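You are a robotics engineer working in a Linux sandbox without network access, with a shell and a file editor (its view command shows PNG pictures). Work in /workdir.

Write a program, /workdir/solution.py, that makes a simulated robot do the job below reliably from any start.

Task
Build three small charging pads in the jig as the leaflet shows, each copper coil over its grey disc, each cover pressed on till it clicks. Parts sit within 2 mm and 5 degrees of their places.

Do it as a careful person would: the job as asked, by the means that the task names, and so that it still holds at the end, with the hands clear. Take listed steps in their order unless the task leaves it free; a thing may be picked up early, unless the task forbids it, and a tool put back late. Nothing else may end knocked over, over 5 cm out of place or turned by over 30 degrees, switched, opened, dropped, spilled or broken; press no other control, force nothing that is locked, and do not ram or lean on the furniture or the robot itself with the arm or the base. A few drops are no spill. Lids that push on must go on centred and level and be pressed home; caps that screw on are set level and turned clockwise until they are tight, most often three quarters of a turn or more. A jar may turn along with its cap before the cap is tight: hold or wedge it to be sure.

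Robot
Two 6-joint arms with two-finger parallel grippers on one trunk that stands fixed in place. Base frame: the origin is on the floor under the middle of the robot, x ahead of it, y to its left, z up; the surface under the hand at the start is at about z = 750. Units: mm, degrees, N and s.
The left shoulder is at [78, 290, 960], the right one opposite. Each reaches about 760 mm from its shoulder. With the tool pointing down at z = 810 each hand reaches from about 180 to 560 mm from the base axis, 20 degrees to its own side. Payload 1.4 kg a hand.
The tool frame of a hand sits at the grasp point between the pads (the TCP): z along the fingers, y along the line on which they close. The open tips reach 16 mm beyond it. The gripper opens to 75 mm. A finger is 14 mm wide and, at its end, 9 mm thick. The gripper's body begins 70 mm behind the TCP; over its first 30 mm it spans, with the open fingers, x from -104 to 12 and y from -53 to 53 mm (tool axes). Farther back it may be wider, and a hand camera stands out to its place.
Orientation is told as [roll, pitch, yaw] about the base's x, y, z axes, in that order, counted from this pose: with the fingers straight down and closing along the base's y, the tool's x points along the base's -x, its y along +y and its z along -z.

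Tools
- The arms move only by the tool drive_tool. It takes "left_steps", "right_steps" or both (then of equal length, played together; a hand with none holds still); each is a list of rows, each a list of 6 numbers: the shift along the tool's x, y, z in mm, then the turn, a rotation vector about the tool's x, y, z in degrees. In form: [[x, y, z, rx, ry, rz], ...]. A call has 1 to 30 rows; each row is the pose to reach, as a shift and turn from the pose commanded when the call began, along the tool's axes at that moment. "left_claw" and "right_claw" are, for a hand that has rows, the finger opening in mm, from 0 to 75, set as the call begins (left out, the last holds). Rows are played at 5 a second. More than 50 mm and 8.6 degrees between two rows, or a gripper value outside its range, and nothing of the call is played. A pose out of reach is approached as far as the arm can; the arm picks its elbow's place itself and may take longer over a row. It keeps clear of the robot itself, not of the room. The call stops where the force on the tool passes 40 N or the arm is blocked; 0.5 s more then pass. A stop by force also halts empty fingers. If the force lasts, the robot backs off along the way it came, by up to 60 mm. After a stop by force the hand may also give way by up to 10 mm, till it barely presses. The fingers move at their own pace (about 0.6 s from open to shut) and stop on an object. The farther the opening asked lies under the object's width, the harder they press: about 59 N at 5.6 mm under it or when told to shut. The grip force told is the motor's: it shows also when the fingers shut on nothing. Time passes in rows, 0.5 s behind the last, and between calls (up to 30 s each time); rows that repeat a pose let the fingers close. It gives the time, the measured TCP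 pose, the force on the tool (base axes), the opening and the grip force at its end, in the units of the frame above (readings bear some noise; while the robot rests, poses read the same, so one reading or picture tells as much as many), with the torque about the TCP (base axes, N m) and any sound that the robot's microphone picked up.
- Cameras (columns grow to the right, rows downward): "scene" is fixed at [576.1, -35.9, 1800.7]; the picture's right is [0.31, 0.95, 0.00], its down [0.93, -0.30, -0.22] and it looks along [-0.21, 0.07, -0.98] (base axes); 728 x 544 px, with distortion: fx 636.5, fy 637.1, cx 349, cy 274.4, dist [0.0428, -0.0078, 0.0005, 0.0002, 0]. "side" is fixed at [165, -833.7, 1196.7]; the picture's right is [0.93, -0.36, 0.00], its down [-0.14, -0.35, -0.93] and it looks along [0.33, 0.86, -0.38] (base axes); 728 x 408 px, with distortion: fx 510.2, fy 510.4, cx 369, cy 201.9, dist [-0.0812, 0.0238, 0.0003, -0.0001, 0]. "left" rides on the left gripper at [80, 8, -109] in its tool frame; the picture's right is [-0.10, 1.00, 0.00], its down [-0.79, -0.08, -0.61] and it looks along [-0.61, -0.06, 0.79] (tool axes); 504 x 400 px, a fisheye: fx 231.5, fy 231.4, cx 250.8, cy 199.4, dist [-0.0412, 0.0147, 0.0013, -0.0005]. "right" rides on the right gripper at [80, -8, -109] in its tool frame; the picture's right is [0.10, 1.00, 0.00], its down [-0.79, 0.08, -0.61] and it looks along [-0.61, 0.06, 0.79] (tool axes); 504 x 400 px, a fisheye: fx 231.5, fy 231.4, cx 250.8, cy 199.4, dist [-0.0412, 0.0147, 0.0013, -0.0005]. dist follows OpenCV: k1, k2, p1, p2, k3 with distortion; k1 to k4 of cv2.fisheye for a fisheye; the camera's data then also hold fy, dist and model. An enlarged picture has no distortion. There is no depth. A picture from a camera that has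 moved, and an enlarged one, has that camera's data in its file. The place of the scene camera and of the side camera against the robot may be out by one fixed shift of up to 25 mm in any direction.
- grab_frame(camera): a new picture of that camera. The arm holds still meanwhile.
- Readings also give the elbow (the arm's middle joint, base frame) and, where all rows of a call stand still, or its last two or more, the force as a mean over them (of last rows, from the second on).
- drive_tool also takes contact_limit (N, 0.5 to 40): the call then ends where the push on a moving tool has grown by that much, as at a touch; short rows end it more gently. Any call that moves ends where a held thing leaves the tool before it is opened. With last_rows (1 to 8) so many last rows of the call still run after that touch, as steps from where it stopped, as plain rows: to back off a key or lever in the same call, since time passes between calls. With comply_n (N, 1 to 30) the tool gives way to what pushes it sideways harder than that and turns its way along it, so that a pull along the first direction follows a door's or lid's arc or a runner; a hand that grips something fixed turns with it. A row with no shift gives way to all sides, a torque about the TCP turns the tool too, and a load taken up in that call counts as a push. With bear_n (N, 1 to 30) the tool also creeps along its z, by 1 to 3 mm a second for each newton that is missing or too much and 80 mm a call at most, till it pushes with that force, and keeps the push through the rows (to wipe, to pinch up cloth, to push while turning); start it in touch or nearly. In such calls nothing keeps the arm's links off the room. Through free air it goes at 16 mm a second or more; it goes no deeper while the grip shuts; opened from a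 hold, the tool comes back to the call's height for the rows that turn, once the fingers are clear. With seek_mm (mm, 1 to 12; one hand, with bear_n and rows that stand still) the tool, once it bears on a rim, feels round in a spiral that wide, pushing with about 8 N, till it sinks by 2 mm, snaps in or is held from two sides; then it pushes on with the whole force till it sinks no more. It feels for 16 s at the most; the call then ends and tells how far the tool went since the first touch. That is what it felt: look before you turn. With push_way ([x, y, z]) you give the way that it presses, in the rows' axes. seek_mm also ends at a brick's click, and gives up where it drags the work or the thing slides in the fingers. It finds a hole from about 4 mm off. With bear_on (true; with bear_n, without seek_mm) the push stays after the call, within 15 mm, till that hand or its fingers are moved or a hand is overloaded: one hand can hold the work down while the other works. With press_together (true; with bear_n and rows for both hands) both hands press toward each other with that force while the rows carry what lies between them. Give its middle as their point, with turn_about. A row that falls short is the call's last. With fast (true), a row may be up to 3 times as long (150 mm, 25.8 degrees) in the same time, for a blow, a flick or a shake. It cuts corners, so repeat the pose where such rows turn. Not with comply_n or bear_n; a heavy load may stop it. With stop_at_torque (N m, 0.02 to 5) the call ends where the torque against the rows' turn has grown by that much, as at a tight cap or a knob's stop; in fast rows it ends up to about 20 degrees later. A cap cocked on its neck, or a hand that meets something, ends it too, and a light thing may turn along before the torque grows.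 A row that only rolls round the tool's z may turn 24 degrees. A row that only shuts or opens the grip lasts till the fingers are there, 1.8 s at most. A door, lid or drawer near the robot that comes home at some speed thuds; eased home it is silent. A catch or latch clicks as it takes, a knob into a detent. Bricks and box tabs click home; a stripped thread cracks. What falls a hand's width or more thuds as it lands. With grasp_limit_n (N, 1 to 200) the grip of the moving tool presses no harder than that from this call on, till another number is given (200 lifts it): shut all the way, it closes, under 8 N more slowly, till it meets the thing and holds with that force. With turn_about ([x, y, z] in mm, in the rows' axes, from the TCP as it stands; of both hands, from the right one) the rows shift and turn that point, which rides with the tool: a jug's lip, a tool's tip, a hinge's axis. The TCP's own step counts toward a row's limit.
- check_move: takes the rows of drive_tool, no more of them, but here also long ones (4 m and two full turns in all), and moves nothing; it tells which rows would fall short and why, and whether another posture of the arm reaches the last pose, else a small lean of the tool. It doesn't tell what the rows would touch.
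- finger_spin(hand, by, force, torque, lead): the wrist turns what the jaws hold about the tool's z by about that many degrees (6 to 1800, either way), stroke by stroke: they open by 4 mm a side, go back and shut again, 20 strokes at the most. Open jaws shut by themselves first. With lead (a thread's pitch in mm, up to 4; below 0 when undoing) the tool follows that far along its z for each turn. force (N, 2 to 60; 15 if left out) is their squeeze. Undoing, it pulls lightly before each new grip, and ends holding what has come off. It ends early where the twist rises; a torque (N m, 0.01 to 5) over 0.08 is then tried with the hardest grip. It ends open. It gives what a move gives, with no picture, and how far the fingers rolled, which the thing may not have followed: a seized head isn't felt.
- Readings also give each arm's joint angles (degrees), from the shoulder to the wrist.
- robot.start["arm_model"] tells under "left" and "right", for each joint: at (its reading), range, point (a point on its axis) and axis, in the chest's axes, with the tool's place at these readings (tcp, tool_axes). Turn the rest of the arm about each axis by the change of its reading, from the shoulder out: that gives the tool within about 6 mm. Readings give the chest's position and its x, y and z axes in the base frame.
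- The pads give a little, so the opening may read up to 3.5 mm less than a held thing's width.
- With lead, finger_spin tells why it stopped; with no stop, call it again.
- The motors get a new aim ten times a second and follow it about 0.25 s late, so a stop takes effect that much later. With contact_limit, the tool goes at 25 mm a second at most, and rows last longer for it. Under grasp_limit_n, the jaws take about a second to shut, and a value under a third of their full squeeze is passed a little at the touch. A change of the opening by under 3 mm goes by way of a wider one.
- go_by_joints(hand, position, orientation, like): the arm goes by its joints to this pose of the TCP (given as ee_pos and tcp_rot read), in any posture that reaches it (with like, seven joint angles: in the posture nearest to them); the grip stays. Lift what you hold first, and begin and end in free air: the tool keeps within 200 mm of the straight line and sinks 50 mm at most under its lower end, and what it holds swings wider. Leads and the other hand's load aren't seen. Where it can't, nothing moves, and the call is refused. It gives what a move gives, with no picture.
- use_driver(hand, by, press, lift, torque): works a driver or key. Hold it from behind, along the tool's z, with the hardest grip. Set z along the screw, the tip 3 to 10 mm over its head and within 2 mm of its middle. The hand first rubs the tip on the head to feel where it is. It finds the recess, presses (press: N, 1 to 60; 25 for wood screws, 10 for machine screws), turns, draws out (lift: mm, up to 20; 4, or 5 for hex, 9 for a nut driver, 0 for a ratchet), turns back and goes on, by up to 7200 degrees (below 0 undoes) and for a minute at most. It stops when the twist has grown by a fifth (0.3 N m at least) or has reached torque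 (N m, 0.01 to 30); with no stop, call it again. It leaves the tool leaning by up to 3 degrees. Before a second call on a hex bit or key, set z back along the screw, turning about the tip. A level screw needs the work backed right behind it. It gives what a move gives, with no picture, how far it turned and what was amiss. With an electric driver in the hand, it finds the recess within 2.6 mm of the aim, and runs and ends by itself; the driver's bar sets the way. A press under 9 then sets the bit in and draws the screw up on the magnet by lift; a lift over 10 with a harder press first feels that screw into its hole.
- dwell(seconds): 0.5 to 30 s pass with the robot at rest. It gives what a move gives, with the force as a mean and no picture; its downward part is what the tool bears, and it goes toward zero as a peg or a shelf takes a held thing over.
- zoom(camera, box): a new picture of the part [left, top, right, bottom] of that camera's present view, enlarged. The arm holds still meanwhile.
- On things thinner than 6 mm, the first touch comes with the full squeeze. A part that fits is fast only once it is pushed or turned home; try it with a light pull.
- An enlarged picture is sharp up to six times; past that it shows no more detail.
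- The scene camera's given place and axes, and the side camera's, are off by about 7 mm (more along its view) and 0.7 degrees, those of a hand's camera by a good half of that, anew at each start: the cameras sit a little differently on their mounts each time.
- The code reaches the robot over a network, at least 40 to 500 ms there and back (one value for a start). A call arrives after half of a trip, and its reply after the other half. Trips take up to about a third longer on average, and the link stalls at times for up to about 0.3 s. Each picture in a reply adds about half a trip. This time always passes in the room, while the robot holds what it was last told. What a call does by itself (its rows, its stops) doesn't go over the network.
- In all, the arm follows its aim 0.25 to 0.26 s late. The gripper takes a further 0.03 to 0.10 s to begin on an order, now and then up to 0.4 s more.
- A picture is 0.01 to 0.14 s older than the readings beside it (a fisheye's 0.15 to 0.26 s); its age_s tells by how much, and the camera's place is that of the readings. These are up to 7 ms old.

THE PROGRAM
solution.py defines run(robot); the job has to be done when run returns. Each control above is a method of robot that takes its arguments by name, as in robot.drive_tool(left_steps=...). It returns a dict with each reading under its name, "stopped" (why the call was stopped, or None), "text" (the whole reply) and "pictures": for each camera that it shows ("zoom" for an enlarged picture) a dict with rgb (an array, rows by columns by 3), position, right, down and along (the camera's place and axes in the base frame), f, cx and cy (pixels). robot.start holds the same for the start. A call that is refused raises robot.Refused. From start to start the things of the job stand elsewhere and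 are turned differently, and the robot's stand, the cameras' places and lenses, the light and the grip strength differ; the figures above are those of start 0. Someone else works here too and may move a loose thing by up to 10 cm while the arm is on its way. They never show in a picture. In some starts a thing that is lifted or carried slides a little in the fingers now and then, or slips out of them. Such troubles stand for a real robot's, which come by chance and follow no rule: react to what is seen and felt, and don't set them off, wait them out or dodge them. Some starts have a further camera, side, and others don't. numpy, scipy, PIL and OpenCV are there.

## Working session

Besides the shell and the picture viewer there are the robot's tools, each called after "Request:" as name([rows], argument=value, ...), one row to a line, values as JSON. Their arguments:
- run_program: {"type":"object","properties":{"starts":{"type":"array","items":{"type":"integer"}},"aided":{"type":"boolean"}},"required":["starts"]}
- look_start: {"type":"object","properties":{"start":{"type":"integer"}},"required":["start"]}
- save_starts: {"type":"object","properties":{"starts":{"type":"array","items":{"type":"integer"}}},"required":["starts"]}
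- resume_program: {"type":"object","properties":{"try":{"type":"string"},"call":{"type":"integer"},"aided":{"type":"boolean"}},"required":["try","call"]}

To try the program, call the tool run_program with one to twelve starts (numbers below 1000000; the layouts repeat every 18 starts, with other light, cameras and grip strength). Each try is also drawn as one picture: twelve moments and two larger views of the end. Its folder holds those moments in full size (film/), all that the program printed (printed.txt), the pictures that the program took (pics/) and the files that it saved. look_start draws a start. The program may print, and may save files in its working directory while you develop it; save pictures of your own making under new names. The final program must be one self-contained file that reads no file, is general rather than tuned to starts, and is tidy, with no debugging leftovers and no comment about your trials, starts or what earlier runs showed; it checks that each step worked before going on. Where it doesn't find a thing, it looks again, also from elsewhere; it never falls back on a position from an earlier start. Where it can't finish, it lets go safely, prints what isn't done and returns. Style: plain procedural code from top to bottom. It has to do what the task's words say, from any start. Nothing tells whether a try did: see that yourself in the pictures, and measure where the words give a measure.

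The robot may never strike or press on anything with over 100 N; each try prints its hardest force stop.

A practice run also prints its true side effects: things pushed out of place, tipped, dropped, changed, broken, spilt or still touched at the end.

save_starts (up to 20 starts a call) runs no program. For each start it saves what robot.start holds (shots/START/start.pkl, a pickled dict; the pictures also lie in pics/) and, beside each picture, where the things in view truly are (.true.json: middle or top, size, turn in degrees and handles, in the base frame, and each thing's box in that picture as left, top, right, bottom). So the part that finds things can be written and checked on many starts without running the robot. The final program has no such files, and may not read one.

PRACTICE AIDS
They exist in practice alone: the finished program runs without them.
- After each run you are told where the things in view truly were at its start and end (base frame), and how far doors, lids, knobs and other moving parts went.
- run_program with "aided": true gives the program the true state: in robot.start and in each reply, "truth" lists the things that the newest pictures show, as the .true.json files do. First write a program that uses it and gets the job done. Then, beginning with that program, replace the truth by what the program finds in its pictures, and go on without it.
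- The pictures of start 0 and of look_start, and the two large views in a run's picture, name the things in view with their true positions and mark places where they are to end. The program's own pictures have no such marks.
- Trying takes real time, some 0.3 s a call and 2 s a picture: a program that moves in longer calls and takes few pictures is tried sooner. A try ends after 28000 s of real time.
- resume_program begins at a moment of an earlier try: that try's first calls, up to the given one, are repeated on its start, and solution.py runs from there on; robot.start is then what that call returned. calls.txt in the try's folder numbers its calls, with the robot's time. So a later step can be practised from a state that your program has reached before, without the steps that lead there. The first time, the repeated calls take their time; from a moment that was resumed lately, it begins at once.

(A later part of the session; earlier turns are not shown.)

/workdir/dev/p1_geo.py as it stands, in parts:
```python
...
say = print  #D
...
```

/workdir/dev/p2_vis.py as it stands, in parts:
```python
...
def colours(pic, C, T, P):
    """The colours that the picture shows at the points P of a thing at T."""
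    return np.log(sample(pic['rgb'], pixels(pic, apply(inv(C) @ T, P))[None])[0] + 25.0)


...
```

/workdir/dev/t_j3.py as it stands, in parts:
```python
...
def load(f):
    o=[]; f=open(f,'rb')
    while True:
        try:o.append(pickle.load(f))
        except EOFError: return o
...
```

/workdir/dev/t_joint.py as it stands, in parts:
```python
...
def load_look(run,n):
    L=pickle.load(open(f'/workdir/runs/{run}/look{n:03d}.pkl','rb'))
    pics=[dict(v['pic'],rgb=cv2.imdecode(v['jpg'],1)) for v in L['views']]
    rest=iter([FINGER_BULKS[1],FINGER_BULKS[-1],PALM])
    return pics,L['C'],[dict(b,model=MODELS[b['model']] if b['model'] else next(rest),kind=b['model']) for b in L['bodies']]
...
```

```bash
cd /workdir; cat dev/p4_job.py
```

```text
# ---------------------------------------------------------------- choosing a grip
# A hold tells where the pads meet a part (x, z), how wide it is there, and how high the fingertips end.
# A seat is a body and the place on it where a part is to lie.

HOLDS = {
    'shell': dict(x=0, z=1.2, width=56, tips=-4.5),
    'disc': dict(x=0, z=1, width=45, tips=-2.4),
    'coil': dict(x=0, z=0.9, width=40, tips=-1.9),
    'board': dict(x=0, z=0.8, width=44, tips=-2.2),
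    'cover': dict(x=0, z=5.5, width=56, tips=1.5),
}
POST_HOLD = dict(x=POST_X, z=7, width=8.7, tips=FLOOR)
HIGH_HOLD = dict(x=0, z=7, width=56, tips=4.4)
SIDE_HOLD = dict(x=0, z=0.8, width=16.7, tips=-2.2)
GRIP_FORCE, OPENING = 22, 14
# How far above its seat a part first meets what guides it, and the height at which it must be centred on it.
ENTRY = {'shell': (4.7, 2.7), 'disc': (6.0, 4.5), 'coil': (4.0, 2.6), 'board': (5.4, 4.0), 'cover': (2.4, 1.0)}
# Points on the end of a finger, and the far corners of the gripper's body.
FINGER_END = np.array([(x, y, z) for z, back in ((17.2, -8), (12, -10), (4, -15), (-10, -24))
                       for x in np.linspace(back, 8, 5) for y in (0, 4.5, 9)])
KNUCKLES = [(-104, -53, -70), (-104, 53, -70)]


def place(seat):
    return seat[0]['T'] @ seat[1]


def seat_of(cell, kind, k):
    if kind == 'shell':
        return cell['jig'], flat(0, NESTS[k], 0.1)
    x, z = dict(disc=(POST_X, FLOOR), coil=(POST_X, FLOOR + 2), board=(PINS_X, FLOOR), cover=(0, 2.3))[kind]
    return cell['pads'][k]['shell'], flat(x, 0, z)


def free_seats(cell, part):
    """Where else the part can rest: the empty places of its tray and, for a shell, the empty nests."""
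    seats = [(part['tray'], slot) for kind, slot in part['tray']['slots'] if kind == part['kind']]
    seats += [seat_of(cell, 'shell', k) for k in range(3) if part['kind'] == 'shell']
    free = apart_from_others(cell, part)
    return [seat for seat in seats if free(place(seat))]


def grip_pose(hold, pitch, skew):
    """The tool's pose in the part's frame, leaning forward by pitch and turned by skew."""
    R = turn((0, 0, skew)) @ turn((0, -pitch, 0)) @ POINTING_DOWN
    pad = np.array([1 + np.clip(pitch / 4, -3, 3), 0, 0])
    pad[2] = (hold['z'] + ((FINGERTIP - pad) @ R[2]).min() - hold['tips']) / R[2, 2]
    return pose(np.array([hold['x'], 0, hold['z']]) - R @ (pad if -20 < pitch < 40 else (0, 0, 12.5)), R)


def is_stray(part):
    """Whether the part lies off any seat, so that its height and tilt are open."""
    return bool(part['sigma'][2] > 0)


def like_turns(arm, kind, T, most):
    """Turns of a part at T that make no difference to it; a round one is turned to suit the arm."""
    if kind in ROUND:
        return [flat(0, 0, 0, np.clip(outward(arm, T), -limit, limit) - yaw_of(T)) for limit in most]
    return [np.eye(4)] + [flat(0, 0, 0, 180)] * (kind == 'cover')


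def has_room(cell, arm, T):
    """Whether the hand at T is clear of the robot's trunk and of the leaflet behind the peg board."""
    back = apply(nudged(T, -arm_error(arm, arm['q'])), (60, 0, -150))
    x, y, z = apply(inv(cell['peg board']['T']) @ T, KNUCKLES).T
    return T[2, 2] < -0.79 and (back[0] > 195 or abs(back[1]) > 280) and ((x < 84 + 0.58 * z) | (np.abs(y) > 235)).all()


def strain(cell, arm, T):
    """A cost for the tool pose T that grows as the elbow straightens, since the arm then lands less exactly."""
    if np.linalg.norm(apply(T, (-45, 0, -240))[:2] - arm['points'][0, :2]) > 580 or not has_room(cell, arm, T):
        return np.inf
    q, short = posture(arm, raised(T, 12))
    return (max(0, 60 - q[2]) / 6.5) ** 3 if short < 0.5 and q[2] > LEAST_ELBOW + 4 else np.inf


def blocked(cell, part, T, width):
    """How far the fingers at T would have to rise to close on the part without meeting anything else."""
    P = apply(T, np.vstack([(FINGER_END + (0, w / 2, 0)) * (1, s, 1) for s in (1, -1) for w in width + np.linspace(0, OPENING, 3)]))
    rise = TABLE - P[:, 2].min()
    for b in cell['bodies']:
        if b is not part and not b.get('lost') and ('slots' in b or np.linalg.norm((b['T'] - T)[:2, 3]) < 100):
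            Q = apply(inv(b['T']), P)
            for planes in b['model']['bulk']:
                over = (Q[:, :2] @ planes[:-2, :2].T < planes[:-2, 3] + planes[:-2, 2] * planes[-2, 3]).all(1)
                rise = max([rise, *(planes[-1, 3] - Q[over, 2])])
    return rise


def holds_for(kind, stray, rough):
    """The ways to hold a part, as (hold, skew, extra cost); a stray one may be taken off its middle.

    rough allows grips that only do for carrying: a shell by its post, which reaches farther, and a board from any side.
    """
    holds = [(HOLDS[kind], 0, 0)]
    if stray and kind == 'cover':
        holds += [(dict(HIGH_HOLD, x=x), 0, 2 + abs(x) / 3) for x in (0, -20, 20)]
    if stray and kind in ('shell', 'board'):
        holds += [(dict(HOLDS[kind], x=x), 0, 4) for x in ((-8, 8) if kind == 'shell' else (-4, 4))]
    if rough and kind == 'shell':
        holds += [(POST_HOLD, skew, 15) for skew in (90, -90) + (0, 180) * stray]
    if rough and kind == 'board':
        holds += [(HOLDS[kind], 180, 0), (SIDE_HOLD, 90, 2), (SIDE_HOLD, -90, 2)]
    return holds


def plan(cell, part, target=None, rough=False):
    """The easiest grip with which one arm both takes the part and reaches the pose target, or None."""
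    kind, stray, options = part['kind'], is_stray(part), []
    pitches = range(-45, 80, 5) if rough and kind in SMALL else range(-10 * stray, 36, 5)
    for (hold, skew, extra), pitch, arm in itertools.product(holds_for(kind, stray, rough), pitches, cell['arms']):
        G, turns = grip_pose(hold, pitch, skew), like_turns(arm, kind, part['T'], [35])
        if stray and kind in ROUND:
            turns = [flat(0, 0, 0, yaw - yaw_of(part['T'])) for yaw in range(-105, 106, 15)]
        for S in turns:
            T = part['T'] @ S @ G
            cost = abs(pitch) + extra + np.linalg.norm(T[:2, 3] - arm['points'][0, :2]) / 100
            cost += sum(10 for other in part.get('missed', ()) if (np.abs(gap(T, other)) < (3, 3, 9, 12, 12, 12)).all())
            if stray and has_room(cell, arm, T):
                rise = blocked(cell, part, raised(T, max(0.3, -hold['tips'])), hold['width'])
                cost += 12 * max(0, rise - 0.7) + 0.5 * tilt_of(T @ pose(R=POINTING_DOWN)) + abs(tool_angles(T)[2]) / 30
            options.append(dict(cost=cost, arm=arm, hold=hold, G=G, turn=S, seat_turn=np.eye(4)))
            options[-1]['lean'] = (pitch, skew, hold['x'], hold['tips'])  #D
    best = dict(cost=np.inf)
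    for way in sorted(options, key=lambda o: o['cost']):
        arm = way['arm']
        if way['cost'] < best['cost']:
            way['strain'] = strain(cell, arm, part['T'] @ way['turn'] @ way['G'])
            way['cost'] += way['strain']
        if way['cost'] < best['cost'] and target is not None:
            ends = [(strain(cell, arm, target @ S @ way['G']) + k, S) for k, S in enumerate(like_turns(arm, kind, target, [0, 30]))]
            extra, way['seat_turn'] = min(ends, key=lambda end: end[0])
            way['cost'] += extra
        best = min(best, way, key=lambda o: o['cost'])
    return best if best['cost'] < np.inf else None


# ---------------------------------------------------------------- taking and setting down

def servo(cell, arm, goal, tolerance, hover=0, tries=8):
    """Moves and looks till the hand is within tolerance of goal(), as miss counts it."""
    held = arm['holds']
    for attempt in range(tries + 1):
        error = miss(arm, arm['q'], goal(), hover)
        print('  servo', error)  #D
        if (np.abs(error) < np.array(tolerance) * (1 + 0.1 * attempt)).all():
            return True
        if attempt == tries or not adjust(cell, arm, goal(), tolerance, hover) or not look(cell, arm) or arm['holds'] is not held:
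            return False


def draw_up(cell, arm):
    move(cell, arm, raised(hand_pose(arm), 25), step=5)


def let_go(cell, arm):
    """Opens the fingers a little and draws the hand up."""
    if arm['holds']:
        arm['holds']['T'], arm['holds'] = hand_pose(arm) @ arm['grip'], None
    follow(cell, arm, [arm['q']])
    set_claw(cell, arm, arm['width'] + 7)
    draw_up(cell, arm)


def pick(cell, part, way):
    """Takes the part and lifts it clear; tells whether it is in the fingers."""
    arm, hold, stray = way['arm'], way['hold'], is_stray(part)
    part['T'] = part['T'] @ way['turn']

    def goal(height=0):
        return raised(part['T'] @ way['G'], height)

    def in_sight():
        return part['match'] > 0.28

    opening = hold['width'] + OPENING
    travel(cell, arm, goal(55), opening)
    if not (look(cell, arm, 4, (part, (3, 3, stray, 2 * stray, 2 * stray, 3)), close=False) and in_sight()):
        part['lost'] = True
        return False
    if strain(cell, arm, goal()) > way['strain'] + 25:
        print('NOTE farther than planned')  #D
        return False
    feel = stray and hold['tips'] < 0 or hold is POST_HOLD
    hover = feel * (1.5 + max(0, -hold['tips']))
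    if not (move(cell, arm, goal(16), step=12) and look(cell, arm, 1.5) and in_sight()
            and servo(cell, arm, lambda: goal(16), (4, 3, 5, 3, 3, 4)) and in_sight()
            and servo(cell, arm, lambda: goal(hover), (1.5, 1.0, 0.7 + 0.5 * (feel or stray), 0.8, 2, 2)) and in_sight()):
        part['missed'] = part.get('missed', []) + [goal()]
        draw_up(cell, arm)
        jump(cell, arm, arm['q'])
        return False
    if feel:
        backed = hold is POST_HOLD or blocked(cell, part, goal(), hold['width']) > -hold['tips'] - 1.5
        print('  feel', backed)  #D
        move(cell, arm, goal(-3 * backed), push=True)
    set_claw(cell, arm, 0, grasp_limit_n=GRIP_FORCE)
    print('  closed', arm['width'])  #D
    if not -4 < arm['width'] - hold['width'] < 2:
        part['missed'] = part.get('missed', []) + [goal()]
        set_claw(cell, arm, opening)
        draw_up(cell, arm)
        return False
    grip = inv(hand_pose(arm)) @ part['T']
    grip[1, 3] -= apply(grip, (hold['x'], 0, hold['z']))[1]
    arm.update({'holds': part, 'grip': grip, 'grip match': 1.0, 'slip width': hold['width'] - 5.5})
    part['stocked'] = False
    draw_up(cell, arm)
    if arm['holds']:
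        look(cell, arm, 1.5)
    print('  grip vs plan', gap(inv(way['G']), arm['grip']), 'width', arm['width'], 'tips %.2f' % tip_depth(arm))  #D
    return arm['holds'] is part


def tip_depth(arm):
    """How far the fingertips reach below the part in the hand."""
    tips = [FINGERTIP + (0, s * arm['width'] / 2, 0) for s in (1, -1)]
    return -apply(inv(arm['grip']), np.vstack(tips))[:, 2].min()


def seat_grip(cell, arm, target, G):
    """The tool's pose that sets the held part on the pose target, as level as the arm's reach allows."""
    for share in np.linspace(0, 1, 6):
        slant = share * turn_vector(G[:3, :3] @ arm['grip'][:3, :3])
        T = target @ pose(R=turn(slant)) @ inv(arm['grip'])
        if has_room(cell, arm, T) and posture(arm, raised(T, 8))[1] < 1:
            break
    return T


def insert(cell, arm, target, G, slack):
    """Carries the held part over target() and lowers it onto its guide; tells whether it has gone in.

    slack widens the tolerances for a place that has no guide. A cover that has clicked goes in like its shell.
    """
    kind, snaps = 'shell' if arm['holds'].get('clicked') else arm['holds']['kind'], cell['snaps']
    entry, mouth = ENTRY[kind]
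    tolerance = np.minimum(np.array([0.55, 0.55, 1.5, 1.2, 1.5, 0.8]) * slack, 2)

    def goal(height=0):
        return raised(seat_grip(cell, arm, target(), G), height)

    def offset():
        return gap(target(), hand_pose(arm) @ arm['grip'])

    def seen(degrees=0):
        return arm['holds'] and look(cell, arm, degrees)

    if not (travel(cell, arm, goal(45)) and seen(4) and move(cell, arm, goal(entry + 10), step=12) and seen(1.5)):
        return False
    for attempt in range(5):
        centred = servo(cell, arm, lambda: goal(mouth), tolerance, entry + 3.5 - mouth)
        if not arm['holds']:
            return False
        lowest = 0 if kind in ('shell', 'cover') else max(0, tip_depth(arm))
        for depth in (2, 7) if centred else ():
            if depth == 2:
                swing(cell, arm, lowest - depth - offset()[2], push=True)
            else:
                adjust(cell, arm, goal(lowest - depth), tolerance, push=True)
            if cell['snaps'] > snaps or not seen():
                return cell['snaps'] > snaps
            aside, height = np.hypot(*offset()[:2]) / slack, offset()[2]
            print('  down', depth, offset(), 'lowest %.2f' % lowest, arm['force'])  #D
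            home = 2 if kind == 'cover' and depth > 2 else max(lowest + 0.8, mouth - 1, slack / 2)
            if cell['snaps'] > snaps or aside < 1.4 and height < home:
                return True
            if aside > 2.5:
                break
        if centred and aside < 1 and height < mouth + 0.5 * slack and attempt > 0:
            return True
        swing(cell, arm, entry + 3.5 - offset()[2])
        if cell['snaps'] > snaps and arm['holds']:
            return swing(cell, arm, -2 - offset()[2], push=True)
        if not seen():
            return False
    return False


def carry(cell, part, seat, way):
    """Takes the part, sets it on the seat, lets go and looks how it lies."""
    arm, slack, snaps = way['arm'], 3 if seat[0] is part['tray'] else 1, cell['snaps']

    def target():
        return place(seat) @ way['seat_turn']

    print('==', part['kind'], part['T'][:3, 3], 'to', place(seat)[:2, 3], arm['name'], way['lean'], '%.0f' % way['cost'], cell['time'])  #D
    if not wake(cell, arm):
        return
    if pick(cell, part, way):
        TEST_DROP(cell, arm, target())  #D
        seated = any(cell['snaps'] > snaps or arm['holds'] and insert(cell, arm, target, way['G'], slack) for _ in range(2))
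        if arm['holds'] and not seated:
            print('NOTE not seated')  #D
            travel(cell, arm, raised(seat_grip(cell, arm, target(), way['G']), 20))
            move(cell, arm, seat_grip(cell, arm, target(), way['G']), step=3, push=True)
        if arm['holds']:
            let_go(cell, arm)
    if not part.get('lost'):
        inspect(cell, arm, part, 10)


def lay_flat(cell, part, seat, way):
    """Takes a small part that lies awkwardly and sets it down between the peg board's pegs, where it falls flat."""
    arm, tray = way['arm'], cell['peg board']
    print('== lay', part['kind'], part['T'][:3, 3], 'tilt %.0f yaw %.0f' % (tilt_of(part['T']), yaw_of(part['T'])), arm['name'], way['lean'], '%.0f' % way['cost'], cell['time'])  #D
    if not wake(cell, arm):
        return
    if pick(cell, part, way):
        held, options = np.vstack([apply(arm['grip'], part['model']['P']), FINGERTIP]), []
        for y, yaw, pitch in itertools.product((-50, 50), range(-90, 91, 30), (-10, 5, 20, 33)):
            R = turn((0, 0, yaw)) @ turn((0, -pitch, 0)) @ POINTING_DOWN
            T = pose((-14, y, 0) - R @ arm['grip'][:3, 3], R)
            T = tray['T'] @ raised(T, -11 - apply(T, held)[:, 2].min())
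            twist = abs(yaw_of(T @ arm['grip'])) * (part['kind'] == 'board') + abs(yaw) / 3
            cost = tilt_of(T @ arm['grip']) + twist / 3 + 12 * max(0, blocked(cell, part, T, arm['width']) - 1)
            options.append((cost + min(strain(cell, arm, T), 999) + abs(T[1, 3] - place(seat)[1, 3]) / 10, T))
        T = min(options, key=lambda o: o[0])[1]
        print('  lay at', tool_angles(T), T[:3, 3], 'tilt %.0f' % tilt_of(T @ arm['grip']), 'cost %.0f' % min(o[0] for o in options))  #D
        if travel(cell, arm, raised(T, 35)) and arm['holds']:
            look(cell, arm, 4)
            move(cell, arm, raised(T, -1.5), step=4, push=True)
        if arm['holds']:
            let_go(cell, arm)
            part['T'] = flat(*part['T'][:2, 3], RESTING - 11, yaw_of(part['T']))
    if not part.get('lost'):
        inspect(cell, arm, part, 14)


def TEST_DROP(cell, arm, target):  #D
    part = arm['holds']  #D
    rng = cell.setdefault('rng', np.random.default_rng(int(abs(cell['jig']['T'][0, 3]) * 1000)))  #D
    if not part.get('dropped') and part['kind'] in DROPS:  #D
        part['dropped'], here = True, hand_pose(arm)  #D
        d = gap(here, raised(target @ inv(arm['grip']), 45)) * (rng.uniform(0.1, 1) ** 1.4) * (rng.random() < 0.7)  #D
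        T = nudged(here, d + np.r_[rng.normal(0, 4, 2) - (2, 0), 0, rng.normal(0, 4, 2), 0]); T[2, 3] = RESTING + rng.uniform(42, 65)  #D
        travel(cell, arm, T)  #D
        if arm['holds']:  #D
            part.update(T=hand_pose(arm) @ arm['grip'], lost=True)  #D
            arm['holds'] = None  #D
            set_claw(cell, arm, arm['width'] + 8)  #D
            print('NOTE test drop', part['T'][:3, 3])  #D
DROPS = ('disc', 'coil', 'board')  #D


def lies_on(part, seat, slack=1):
    """Whether the part, as last inspected, lies flat on the seat; the map then takes it to be there."""
    T = place(seat)
    d, tilt = gap(T, part['T']), tilt_of(part['T'])
    twist = 0 if part['kind'] in ROUND else (d[5] + 90) % 180 - 90 if part['kind'] == 'cover' else d[5]
    print('  placed', d, 'tilt %.1f' % tilt) if np.hypot(d[0], d[1]) < 15 else 0  #D
    if (d[2] + 0.3 * tilt > 2.6 or d[2] < -4 or tilt > 5.5
            or np.hypot(d[0], d[1]) > 1.6 * slack + max(0, -d[2]) or abs(twist) > 4 * slack):
        return False
    x, y = T[:2, 3] + d[:2] * (part['kind'] != 'disc')
    part.update(T=flat(x, y, T[2, 3], yaw_of(part['T'])), sigma=np.array([0.5, 0.5, 0, 0, 0, 0.4]) * slack)
    return True


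def press_cover(cell, k, cover):
    """Presses the middle of a cover with shut fingers till it clicks."""
    def goal(height):
        return place(seat_of(cell, 'cover', k)) @ pose((1, 0, 28 + height), POINTING_DOWN)

    arm, before = cell['arms'][int(goal(0)[1, 3] < 0)], cell['snaps']
    if wake(cell, arm):
        travel(cell, arm, goal(35), 0)
        look(cell, arm, 4, close=False)
        move(cell, arm, goal(12))
        for force in (12, 28):
            if cell['snaps'] == before and look(cell, arm, 2) and servo(cell, arm, lambda: goal(6), (1.5, 1.5, 2, 2, 2, 6)):
                move(cell, arm, goal(-1), step=3, push=True)
                play(cell, arm, [arm['aim']] * 12, bear_n=force)
                print('  pressed', force, arm['force'])  #D
                play(cell, arm, [raised(arm['aim'], 15 + force)])
                jump(cell, arm, joints_for(arm, goal(18), arm['q']))
        travel(cell, arm, goal(18), 70)
        inspect(cell, arm, cover, 5)


def draw_near(cell, cover):
    """Hooks a far cover with shut fingers and slides it toward the robot, till it tips over its rail and faces the hand."""
    arm, rack = cell['arms'][int(cover['T'][1, 3] < 0)], cover['tray']

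    def on_rack():
        return apply(inv(rack['T']), cover['T'][:3, 3])

    def hook(R, x, height=0):
        edge = R @ (1, -9 * np.sign(R[2, 1]), FINGERTIP[0, 2])
        return rack['T'] @ pose((x + 31, on_rack()[1], 3.2 + height) - edge, R)

    leans = [(roll, turn((0, -roll, 0)) @ turn((0, 0, skew)) @ POINTING_DOWN) for roll in (20, 25, 30, 35) for skew in (90, -90)]
    cost, R = min(((roll + strain(cell, arm, hook(R, on_rack()[0] + 10)), R) for roll, R in leans), key=lambda o: o[0])
    print('== slide', cover['T'][:3, 3], tool_angles(pose(R=R)), cost, cell['time'])  #D

    def behind(height=0):
        return hook(R, on_rack()[0] + 10, height)

    if not (cost < np.inf and wake(cell, arm) and travel(cell, arm, behind(45), 0)):
        return
    if (look(cell, arm, 4, (cover, (3, 3, 0, 0, 0, 3)), close=False) and cover['match'] > 0.28
            and move(cell, arm, behind(16), step=12) and look(cell, arm, 1.5) and servo(cell, arm, behind, (2.5, 3, 1.3, 3, 3, 4))):
        start = on_rack()[0]
        end = round(start, -2) - 24
        for x in np.linspace(start + 10, end, 4)[1:]:
            move(cell, arm, hook(R, x), step=2.5)
            print('  pulled', tip_gap(hand_pose(arm), hook(R, x)), arm['force'])  #D
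        cover['T'] = nudged(cover['T'], np.r_[(end - start) * rack['T'][:3, 0], 0, 0, 0])
        move(cell, arm, hook(R, end + 12, 14), step=3)
    draw_up(cell, arm)
    inspect(cell, arm, cover, 14, [nudged(cover['T'], np.r_[0, 0, -a / 7, -a * rack['T'][:3, 1]]) for a in (0, 13, 17, 21)])
    print('  slid', cover['T'][:3, 3], on_rack(), yaw_of(cover['T']), tilt_of(cover['T']))  #D


# ---------------------------------------------------------------- the job

def viewpoint(cell, T, before):
    """An arm and a hand pose, unlike those before, from which a part at T shows its face whichever way it is tipped."""
    options = []
    for arm, skew, lean in itertools.product(cell['arms'], range(-75, 76, 25), (0, 10, 20, 30)):
        R = turn((0, 0, outward(arm, T))) @ turn((0, -lean, 0)) @ turn((0, 0, skew)) @ POINTING_DOWN
        ray = R @ arm['mount'][:3, 2]
        view = pose(np.r_[T[:2, 3], RESTING - 5] + 55 * ray / ray[2], R)
        face = -ray[2] * T[2, 2] - abs(ray[:2] @ T[:2, 2])
        cost = strain(cell, arm, view) - 60 * min(face, 0.6) + abs(skew) / 20 + lean / 10
        options.append((cost + 30 * sum(np.linalg.norm(gap(view, other)) < 50 for other in before), arm, view))
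    cost, arm, view = min(options, key=lambda o: o[0])
    return (arm, view) if cost < np.inf else (None, None)


def find_again(cell, part):
    """Looks for a part that is not where it was: in the scene camera first, then with a hand from close by."""
    last, tried, views = flat(*part['T'][:2, 3], RESTING, yaw_of(part['T'])), [], []
    for reach in (150, 200, 300, 300):
        for arm in cell['arms']:
            park(cell, arm)
        top, C, free = overhead(cell['robot']), cell['scene'], apart_from_others(cell, part)
        pickle.dump((dict(top), part['kind'], last, {k: v for k, v in cell.items() if k not in ('robot', 'arms', 'first view')}), open('lost%d.pkl' % cell['time'], 'wb'))  #D
        for tray in cell['bodies']:
            if 'slots' in tray and tray is not cell['jig']:
                follow_tray(top, C, tray, cell['bodies'])
        print('NOTE lost', part['kind'], last[:3, 3])  #D
        places = from_above(top, cell['first view'], C, dict(part, T=last), free, reach) + [last]
        T = min(places, key=lambda S: sum(np.linalg.norm((S - other)[:2, 3]) < 8 for other in tried))
        tried.append(T)
        part['T'] = flat(*T[:2, 3], RESTING, yaw_of(T))
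        arm, view = viewpoint(cell, T, views)
        if arm and wake(cell, arm):
            views.append(view)
            print('  view', arm['name'], tool_angles(view), view[:3, 3])  #D
            travel(cell, arm, view, 70)
            tilts = [12, 25] + [40] * (part['kind'] in SMALL)
            starts = [raised(S, z - S[2, 3]) for S in [T] + tilted(part['T'], tilts) for z in (753, 764, 775)]
            if inspect(cell, arm, part, 45 if T is last else 12, starts):
                print('NOTE found', part['T'][:3, 3], 'yaw %.0f tilt %.0f' % (yaw_of(part['T']), tilt_of(part['T'])))  #D
                return True
    return False


def detour(cell, part, seat, cost):
    """A free seat by way of which the part gets to its own more easily than at this cost, and the grip to get there."""
    options = []
    for stop in free_seats(cell, part) if part['kind'] in ('shell', 'cover') else ():
        T = place(stop)
        if all(np.linalg.norm((T - other)[:2, 3]) > 20 for other in part.get('stops', []) + [part['T'], place(seat)]):
            first = plan(cell, part, T, rough=stop[0] is part['tray'])
            second = first and plan(cell, dict(part, T=T, sigma=np.array(PART_SIGMA)), place(seat))
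            onward = second['cost'] if second else 200
            if first and max(first['cost'], onward) < cost - 8:
                options.append((first['cost'] + onward, stop, first))
    return min(options, key=lambda o: o[0])[1:] if options else None


def lies_far(cell, part):
    """Whether the part is a cover that lies on its rails, too far out for a sure grip."""
    x, y, z = apply(inv(part['tray']['T']), part['T'][:3, 3])
    on_rails = part['kind'] == 'cover' and abs(x - round(x, -2)) < 20 and abs(x) < 120 and abs(y) < 30 and z > -3 and tilt_of(part['T']) < 6
    return on_rails and (plan(cell, part) or dict(strain=np.inf))['strain'] > 28


def fit_part(cell, part, k):
    """Puts a part in its place in pad k, taking it up anew where it doesn't lie flat; tells whether it does."""
    seat, snaps, cover = seat_of(cell, part['kind'], k), cell['snaps'], part['kind'] == 'cover'
    for _ in range(12):
        if cell['time'] > cell['cap']: return False  #D
        if part.get('lost') and not find_again(cell, part):
            return False
        d = gap(place(seat), part['T'])
        if cover and cell['snaps'] == snaps and np.hypot(d[0], d[1]) < 2 + max(0, -d[2]) and d[2] < 3.5:
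            press_cover(cell, k, part)
            if part['lost']:
                continue
        part['clicked'] = cell['snaps'] > snaps
        if (not cover or part['clicked'] or gap(place(seat), part['T'])[2] < 0.4) and lies_on(part, seat, 1 + 0.3 * part['clicked']):
            return True
        if is_stray(part):
            any(lies_on(part, other, 3 if other[0] is part['tray'] else 1) for other in free_seats(cell, part))
        if lies_far(cell, part):
            draw_near(cell, part)
            continue
        way = plan(cell, part, place(seat))
        cost = way['cost'] if way else 999
        other = cost > 33 and detour(cell, part, seat, cost)
        rough = cost > 50 and part['kind'] in SMALL and is_stray(part) and plan(cell, part, rough=True)
        if rough and rough['cost'] + 15 < cost:
            lay_flat(cell, part, seat, rough)
        elif other:
            carry(cell, part, *other)
            part['stops'] = part.get('stops', []) + [part['T']]
        elif way:
            carry(cell, part, seat, way)
        else:
            return False
    return False


def next_pair(cell, parts, nests):
    """The part to fit next and its nest: of the best way to share the parts out, the hardest pair within reach.

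    That leaves free places for the detours that a far nest or a far part needs.
    """
    ways = [[plan(cell, part, place(seat_of(cell, part['kind'], k))) for k in nests] for part in parts]
    costs = np.array([[min(way['cost'], 70) if way else 80.0 for way in row] for row in ways], float)
    far = costs.min(1) > 33
    costs[far] += costs.min(0)
    columns = range(len(nests))
    order = min(itertools.permutations(range(len(parts)), len(nests)), key=lambda o: (costs[o, columns] ** 2).sum())
    k = max(columns, key=lambda j: costs[order[j], j] * (not far[order[j]]))
    return order[k], nests[k]


def CHECKPOINT(cell):  #D
    pickle.dump({k: v for k, v in cell.items() if k not in ('robot', 'first view')} | dict(arms=[{k: v for k, v in a.items() if k != 'view'} for a in cell['arms']]), open('cp_%d.pkl' % cell['time'], 'wb'))  #D
    print('CHECKPOINT', cell['time'])  #D


def build(cell):
    """Goes through the leaflet's steps, each for all three pads."""
    for arm in cell['arms'][::-1]:
        wake(cell, arm)
    for step, kind in enumerate(HOLDS):
        if DROPS and kind == 'cover' and kind not in DROPS: break  #D
        parts = [b for b in cell['bodies'] if b['kind'] == kind]
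        nests = [k for k, pad in enumerate(cell['pads']) if len(pad) == step]
        while nests:
            i, k = next_pair(cell, parts, nests)
            part = parts.pop(i)
            nests.remove(k)
            if fit_part(cell, part, k):
                cell['pads'][k][kind] = part
                if kind == 'shell':
                    part['nest'] = place(seat_of(cell, kind, k))
            else: print('FAIL', kind, k)  #D
            CHECKPOINT(cell)  #D


def map_table(cell):
    """Surveys the table with the arms aside, and again with them elsewhere if a fixture is not seen."""
    for shift in ((0, 0, 0), (-70, 70, 40), (-60, -120, 60)):
        for arm in cell['arms']:
            jump(cell, arm, posture(arm, nudged(rest_pose(arm), np.r_[shift * np.array([1, arm['side'], 1]), 0, 0, 0]))[0])
            arm['parked'] = True
        cell['first view'] = overhead(cell['robot'])
        cell['bodies'], cell['scene'] = survey(cell['first view'])
        if cell['bodies']:
            cell.update({b['kind']: b for b in cell['bodies'] if 'slots' in b})
            return True
    return False


def run(robot):
    cell = dict(robot=robot, arms=[make_arm(robot.start, name) for name in ('left', 'right')], pads=[{}, {}, {}], snaps=0)
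    cell['loud'] = True  #D
    take_readings(cell, robot.start)
    if not map_table(cell):
        print('Nothing is built: the jig or a tray of parts is not to be seen.')
        return
    cell['cap'] = 3600  #D
    true = [t['centre'][:2] for t in (lambda t: t['things'] if isinstance(t, dict) else t)(robot.start.get('truth') or []) if t['name'] == 'circuit board']  #D
    cell['shift'] = cell['jig']['T'][:2, 3] - (np.unique(true, axis=0).mean(0) - (108, 0)) if true else 1e3  #D
    print('shift', cell['shift'])  #D
    try:
        build(cell)
    except robot.Refused as refusal:
        print('The robot refused a call:', refusal)
    for arm in cell['arms']:
        if arm['holds']:
            swing(cell, arm, RESTING - (hand_pose(arm) @ arm['grip'])[2, 3], push=True)
            let_go(cell, arm)
        park(cell, arm)
    for k, pad in enumerate(cell['pads']):
        missing = [kind for kind in HOLDS if kind not in pad]
        print(f'Pad {k + 1} is not done, it lacks: ' + ', '.join(missing) if missing else f'Pad {k + 1} is built.')
    say([len(pad) for pad in cell['pads']], cell['snaps'], cell['time'])  #D
```

```bash
cd /workdir/dev; cat t_joint.py | head -30; cat x4.py; cat ed.py; cat t_plan.py | head -30; cat t_lost.py
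```

```text
import sys,glob
sys.path.insert(0,'/workdir')
from solution import *
def load_look(run,n):
    L=pickle.load(open(f'/workdir/runs/{run}/look{n:03d}.pkl','rb'))
    pics=[dict(v['pic'],rgb=cv2.imdecode(v['jpg'],1)) for v in L['views']]
    rest=iter([FINGER_BULKS[1],FINGER_BULKS[-1],PALM])
    return pics,L['C'],[dict(b,model=MODELS[b['model']] if b['model'] else next(rest),kind=b['model']) for b in L['bodies']]
if __name__=='__main__':
  rng=np.random.default_rng(0); R=[]
  for run in sys.argv[1:]:
    L={int(l.split()[1]):l for l in open(f'/workdir/runs/{run}/log.txt') if l.startswith('  look')}
    for n,l in L.items():
        if n>190 or float(l.split()[3])>0.47 and n%8: continue
        pics,C,bodies=load_look(run,n)
        if len(pics)<2: continue
        def scene(K): return [dict(b,T=K@inv(C)@b['T']) if b.get('held') else b for b in bodies]
        sp=np.repeat([5,1.2],3)
        K,B=max([fit(pics[:1],K,sp,scene(K),(8,5,3,1.5,1)) for K in likely_cameras(pics[0],C,bodies,2)+[C]],key=lambda f:overall_match(f[1]))
        o=[overall_match(B)]
        for w in ((5,3,2,1.5,1),(3,2,1.5,1),(1.5,1.5,1,1)):
            K2,B2=fit(pics,K,sp,scene(K),w,B); o.append(overall_match(B2))
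        R.append(o)
        if np.ptp(o[1:])>0.03: say(run,n,l.split()[3],np.array(o))
  R=np.array(R); say(len(R),R.mean(0))



def regain(cell, part, target):
    for attempt in range(6):
        if part.get('lost') and not find_again(cell, part):
            print('NOTE not found')
            return None
        if is_stray(part):
            any(lies_on(part, other, 3 if other[0] is part['tray'] else 1) for other in free_seats(cell, part))
        if lies_far(cell, part):
            draw_near(cell, part)
            continue
        way = plan(cell, part, target)
        if not way or way['cost'] > 33:
            ways = [w for w in [way] + [plan(cell, part, place(s), rough=s[0] is part['tray']) for s in free_seats(cell, part) if part['kind'] in ('shell', 'cover')] if w]
            way = min(ways, key=lambda w: w['cost'], default=None)
        if not way:
            print('NOTE no plan')
            return None
        print('==', part['kind'], part['T'][:3, 3], 'tilt %.0f yaw %.0f' % (tilt_of(part['T']), yaw_of(part['T'])), way['arm']['name'], way['lean'], '%.0f' % way['cost'], cell['time'])
        wake(cell, way['arm'])
        if pick(cell, part, way):
            say(part['kind'], 'regained at attempt', attempt)
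            return way
        if not part.get('lost'):
            inspect(cell, way['arm'], part, 10)


def run(robot):
    cell = dict(robot=robot, arms=[make_arm(robot.start, name) for name in ('left', 'right')], pads=[{}, {}, {}], snaps=0, loud=True, cap=1e9, shift=1e3)
    take_readings(cell, robot.start)
    map_table(cell)
    for arm in cell['arms'][::-1]:
        wake(cell, arm)
    rng = np.random.default_rng(int(abs(cell['jig']['T'][0, 3]) * 1000))
    for kind, i, count in TESTS:
        part = sorted([b for b in cell['bodies'] if b['kind'] == kind and b['stocked']], key=lambda b: b['T'][0, 3] * (kind in ('shell', 'cover')))[i]
        origin = part['T']
        slot = min(free_seats(cell, part), key=lambda s: np.linalg.norm((place(s) - origin)[:2, 3]))
        k = int(np.argmin([abs(place(seat_of(cell, 'shell', k))[1, 3] - origin[1, 3]) for k in range(3)]))
        target = place(seat_of(cell, 'shell', k)) @ flat(dict(board=PINS_X, disc=POST_X, coil=POST_X).get(kind, 0), 0, 3)
        way = regain(cell, part, target)
        for n in range(count):
            if not way:
                break
            arm = way['arm']
            f = rng.uniform(0, 0.75) * (rng.random() < 0.8)
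            A = origin @ min(like_turns(arm, kind, origin, [35]), key=lambda S: abs(gap(origin @ S, target)[5]))
            T = nudged(A, gap(A, target) * f + np.r_[rng.normal(0, 4, 2), 0, 0, 0, 0])
            T[2, 3] = RESTING + rng.uniform(25, 55)
            travel(cell, arm, raised(T, 15) @ inv(arm['grip']))
            move(cell, arm, T @ inv(arm['grip']))
            if arm['holds']:
                part.update(T=hand_pose(arm) @ arm['grip'], lost=True)
                arm['holds'] = None
                set_claw(cell, arm, arm['width'] + 8)
                print('NOTE test drop', kind, part['T'][:3, 3])
            way = regain(cell, part, target)
            if not way:
                say(kind, 'FAILED', cell['time'])
                print('FAIL', kind)
        if way:
            arm = way['arm']
            T = min([place(slot) @ S for S in like_turns(arm, kind, place(slot), [35])], key=lambda T: strain(cell, arm, T @ way['G']))
            insert(cell, arm, lambda: T, way['G'], 3)
            if arm['holds']:
                let_go(cell, arm)
                inspect(cell, arm, part, 10)
    for arm in cell['arms']:
        park(cell, arm)
    say(cell['time'])


TESTS = [('board', 0, 2), ('board', 0, 2), ('board', 0, 2), ('cover', 1, 3), ('shell', 1, 3)]
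def sub(f,a,b):
    f='/workdir/dev/'+f; s=open(f).read(); assert s.count(a)>=1,(f,a); open(f,'w').write(s.replace(a,b))
def between(f,a,b,new):
    f='/workdir/dev/'+f; s=open(f).read(); i=s.index(a); j=s.index(b,i+1) if b else len(s); open(f,'w').write(s[:i]+new+s[j:])
import sys,json,glob
sys.path.insert(0,'/workdir')
from solution import *
print=say
def world(k):
    S=pickle.load(open(f'/workdir/shots/{k}/start.pkl','rb'))
    tr=json.load(open(f'/workdir/shots/{k}/pics/000_scene.true.json'))['things']
    bodies=[]
    for t in tr:
        kind={'bottom shell':'shell','circuit board':'board','copper coil':'coil','ferrite disc':'disc','top cover':'cover'}.get(t['name'])
        if kind:
            T=flat(*t['centre'][:2],766,t['yaw']+90)
            if kind=='shell': T=T@flat(6,0,0)
            bodies.append(dict(kind=kind,T=T,model=MODELS[kind],sigma=np.array(PART_SIGMA),stocked=True))
    mid=lambda kind: np.mean([b['T'][:3,3] for b in bodies if b['kind']==kind],0)
    m=mid('board'); jx=round((m[0]-108+6)/50)*50+6; jy=round((m[1]+10)/50)*50-10
    tr={'jig':flat(jx,jy,766),'peg board':flat(*m+[47.4,0,0])}
    for kind in('shell','cover'): tr[kind+' rack']=flat(*mid(kind),yaw_of([b for b in bodies if b['kind']==kind][0]['T'])-90)
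    trays={kind:dict(kind=kind,T=tr[kind],model=MODELS[kind],slots=st,sigma=np.zeros(6)) for kind,st in STOCK}
    for b in bodies: b['tray']=trays.get(b['kind']+' rack',trays['peg board'])
    return dict(trays,arms=[make_arm(S,n) for n in('left','right')],bodies=bodies+list(trays.values()),pads=[{},{},{}])
def tell(cell,part,T,w):
    e=lambda A:posture(w['arm'],raised(A,12))[0][2]
    return '%s%d%s(%.0f,%.0f)'%(w['arm']['name'][0],w['lean'][0],'p'*(w['hold'] is POST_HOLD),e(part['T']@w['turn']@w['G']),e(T@w['seat_turn']@w['G']))
if __name__=='__main__':
  for k in map(int,sys.argv[1:]):
    cell=world(k); t=time.time(); s=''
    for a in cell['arms']: a['q']=a['zero']
    for kind in HOLDS:
        parts=[b for b in cell['bodies'] if b['kind']==kind]; nests=[0,1,2]; s+=' | '+kind[:2]
import sys,glob,os
sys.path.insert(0,'/workdir')
import solution
from solution import *
solution.print=lambda *a: say(*a,end=' ')
for d in sys.argv[2:]:
    first=pickle.load(open(d+'/top.pkl','rb')); before=None
    for f in sorted(glob.glob(d+'/lost*.pkl'),key=lambda f:int(f.split('lost')[-1][:-4])):
        top,kind,last,cell=pickle.load(open(f,'rb'))
        if kind not in sys.argv[1] or before is not None and np.allclose(before,last): continue
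        before=last
        for b in cell['bodies']: b['model']=MODELS[b['kind']]
        part=min([b for b in cell['bodies'] if b['kind']==kind and b.get('lost')],key=lambda b:np.linalg.norm((b['T']-last)[:2,3]))
        t=time.time(); say(d[-2:],os.path.basename(f)[4:-4],kind,last[:2,3].round(),end='')
        from_above(top,first,cell['scene'],dict(part,T=last),apart_from_others(cell,part),150); say('%.0fs'%(time.time()-t))
```

```bash
cd /workdir/dev; cat > t_plain.py <<'E'
import sys,glob,re
from t_joint import *
middle=list(itertools.product(range(-5, 6), range(-8, 9), [1.4]))
for d in sys.argv[1:]:
    run=d.split('/')[-1]; out=[];out2=[]
    for f in sorted(glob.glob(d+'/look*.pkl')):
        L=pickle.load(open(f,'rb'))
        if L['text']=='inspect' and L['bodies'] and L['bodies'][0]['model']=='board':
            n=int(re.findall(r'(\d+)\.pkl',f)[0]); pics,C,B=load_look(run,n)
            v=np.ptp(np.percentile(colours(pics[0],C,B[0]['T'],middle),(8,92),axis=0),axis=0).max()
            out.append('%d:%.2f/%.2f'%(n,v,B[0]['match']))
    say(run,' '.join(out))
E
OMP_NUM_THREADS=1 python t_plain.py ../runs/028_start* ../runs/029_start* 2>&1 | cut -c1-700
```

```text
028_start36 150:1.39/0.56 163:1.59/0.54 173:1.58/0.54
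028_start38 160:1.32/0.56 172:1.44/0.56 186:1.39/0.54
028_start41 177:1.48/0.51 190:1.47/0.50 200:1.59/0.52
028_start42 142:1.52/0.55 157:1.39/0.56 170:1.59/0.56
028_start44 145:1.37/0.51 157:1.44/0.58
028_start45 138:1.34/0.51 150:1.49/0.56 168:1.53/0.50
028_start46 158:1.45/0.53 169:1.56/0.54 180:1.55/0.54
028_start47 138:1.55/0.61 152:1.67/0.65 164:1.76/0.62
028_start48 137:1.43/0.55 150:1.41/0.52 162:1.50/0.56
028_start51 155:1.44/0.58 171:1.52/0.52 185:1.59/0.54
028_start52 186:1.26/0.58 198:1.30/0.59 215:1.29/0.54 227:1.34/0.54
028_start53 147:1.50/0.56 159:1.51/0.52 172:1.63/0.51
029_start54 238:1.39/0.52 250:1.48/0.50 259:1.30/0.53 273:1.63/0.57 279:1.33/0.53 291:1.32/0.52 304:1.39/0.53 315:1.40/0.53
029_start55 192:1.59/0.54 202:1.51/0.60 210:1.15/0.54 220:1.53/0.56 227:1.26/0.64 237:1.72/0.61
029_start56 179:1.30/0.54 191:1.57/0.52 199:1.38/0.40 204:1.60/0.36 207:1.37/0.40 219:1.68/0.52 230:1.41/0.48 243:1.51/0.52
029_start57 213:1.18/0.39 221:0.40/0.31 223:0.45/0.37 230:1.22/0.37 237:1.07/0.44 243:0.12/0.41 248:0.10/0.44 254:0.66/0.41 262:0.55/0.42 267:0.10/0.45 279:0.09/0.44 291:0.13/0.44 303:0.12/0.45 306:1.29/0.60 314:1.13/0.64 320:1.34/0.60 328:0.91/0.60 341:1.49/0.53 350:1.53/0.59 361:1.66/0.58
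029_start58 177:1.39/0.50 204:1.54/0.56 214:1.60/0.58 221:1.44/0.61 233:1.61/0.58 236:0.67/0.29 238:0.24/0.30 240:0.03/0.00 242:0.56/0.20
029_start59 218:0.05/0.39 225:0.40/0.37 231:0.09/0.43 243:0.10/0.46 255:0.13/0.44 258:0.09/0.46 270:0.09/0.46 283:0.10/0.45 297:0.23/0.40 300:0.37/0.41 305:0.65/0.41 317:0.84/0.46 328:1.38/0.55 344:1.62/0.58 355:1.36/0.53 366:1.62/0.66 378:1.66/0.66 388:1.66/0.66 403:1.59/0.66 414:1.60/0.66 425:1.65/0.66 440:1.63/0.65 452:1.66/0.65 470:1.64/0.65 485:1.59/0.65 497:1.63/0.65
029_start60 187:0.07/0.33 189:0.12/0.35 191:0.28/0.15 193:0.44/0.34 201:1.45/0.61 217:1.48/0.55 226:0.83/0.61 239:1.48/0.56
029_start61 241:1.54/0.48 259:1.46/0.56 262:0.04/0.43 268:0.21/0.33 270:0.20/0.44 273:0.20/0.42 283:0.67/0.40 290:0.92/0.39 295:0.66/0.41 302:0.19/0.31 304:0.83/0.40 308:0.67/0.30 313:0.68/0.32 316:0.55/0.27 318:0.87/0.35 320:0.78/0.39 323:0.77/0.39 334:0.26/0.34 336:0.36/0.43 345:0.06/0.43 359:0.08/0.46 372:0.08/0.46 382:0.05/0.46 393:0.08/0.46 406:0.10/0.46 420:0.06/0.45 432:0.06/0.45 450:0.10/0.45 464:0.07/0.46 481:0.07/0.46
029_start62 309:1.56/0.58 320:1.44/0.60 329:1.27/0.62 346:1.60/0.52 349:0.73/0.38 361:0.16/0.48 365:0.14/0.51 369:0.15/0.50 372:0.20/0.44 380:0.17/0.48 392:0.15/0.46 404:0.17/0.49 416:0.15/0.49 428:0.19/0.48 442:0.17/0.44 451:0.16/0.46
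029_start63 236:1.44/0.57 245:1.11/0.64 252:1.53/0.67 263:1.40/0.60 271:0.28/0.31 273:1.19/0.33 275:1.04/0.28 277:0.26/0.40 286:1.67/0.35 298:1.11/0.43 310:1.14/0.40 323:1.06/0.38 335:1.27/0.37 348:1.13/0.39 352:1.22/0.38 356:1.05/0.40 361:0.74/0.39 365:0.95/0.43 369:0.22/0.41 376:1.32/0.58 386:1.66/0.58
029_start64 185:1.32/0.45 191:1.45/0.60 203:1.54/0.57 210:0.06/0.43 225:0.08/0.46 236:0.07/0.47 246:0.06/0.47 257:0.06/0.46 271:0.07/0.46 283:0.08/0.48 294:0.07/0.47 305:0.07/0.48 315:0.07/0.47 326:0.08/0.48 337:0.08/0.47
029_start65 247:1.44/0.47 254:0.67/0.60 267:1.40/0.52 274:1.30/0.48 288:1.48/0.52 295:1.16/0.45 308:1.52/0.50
```

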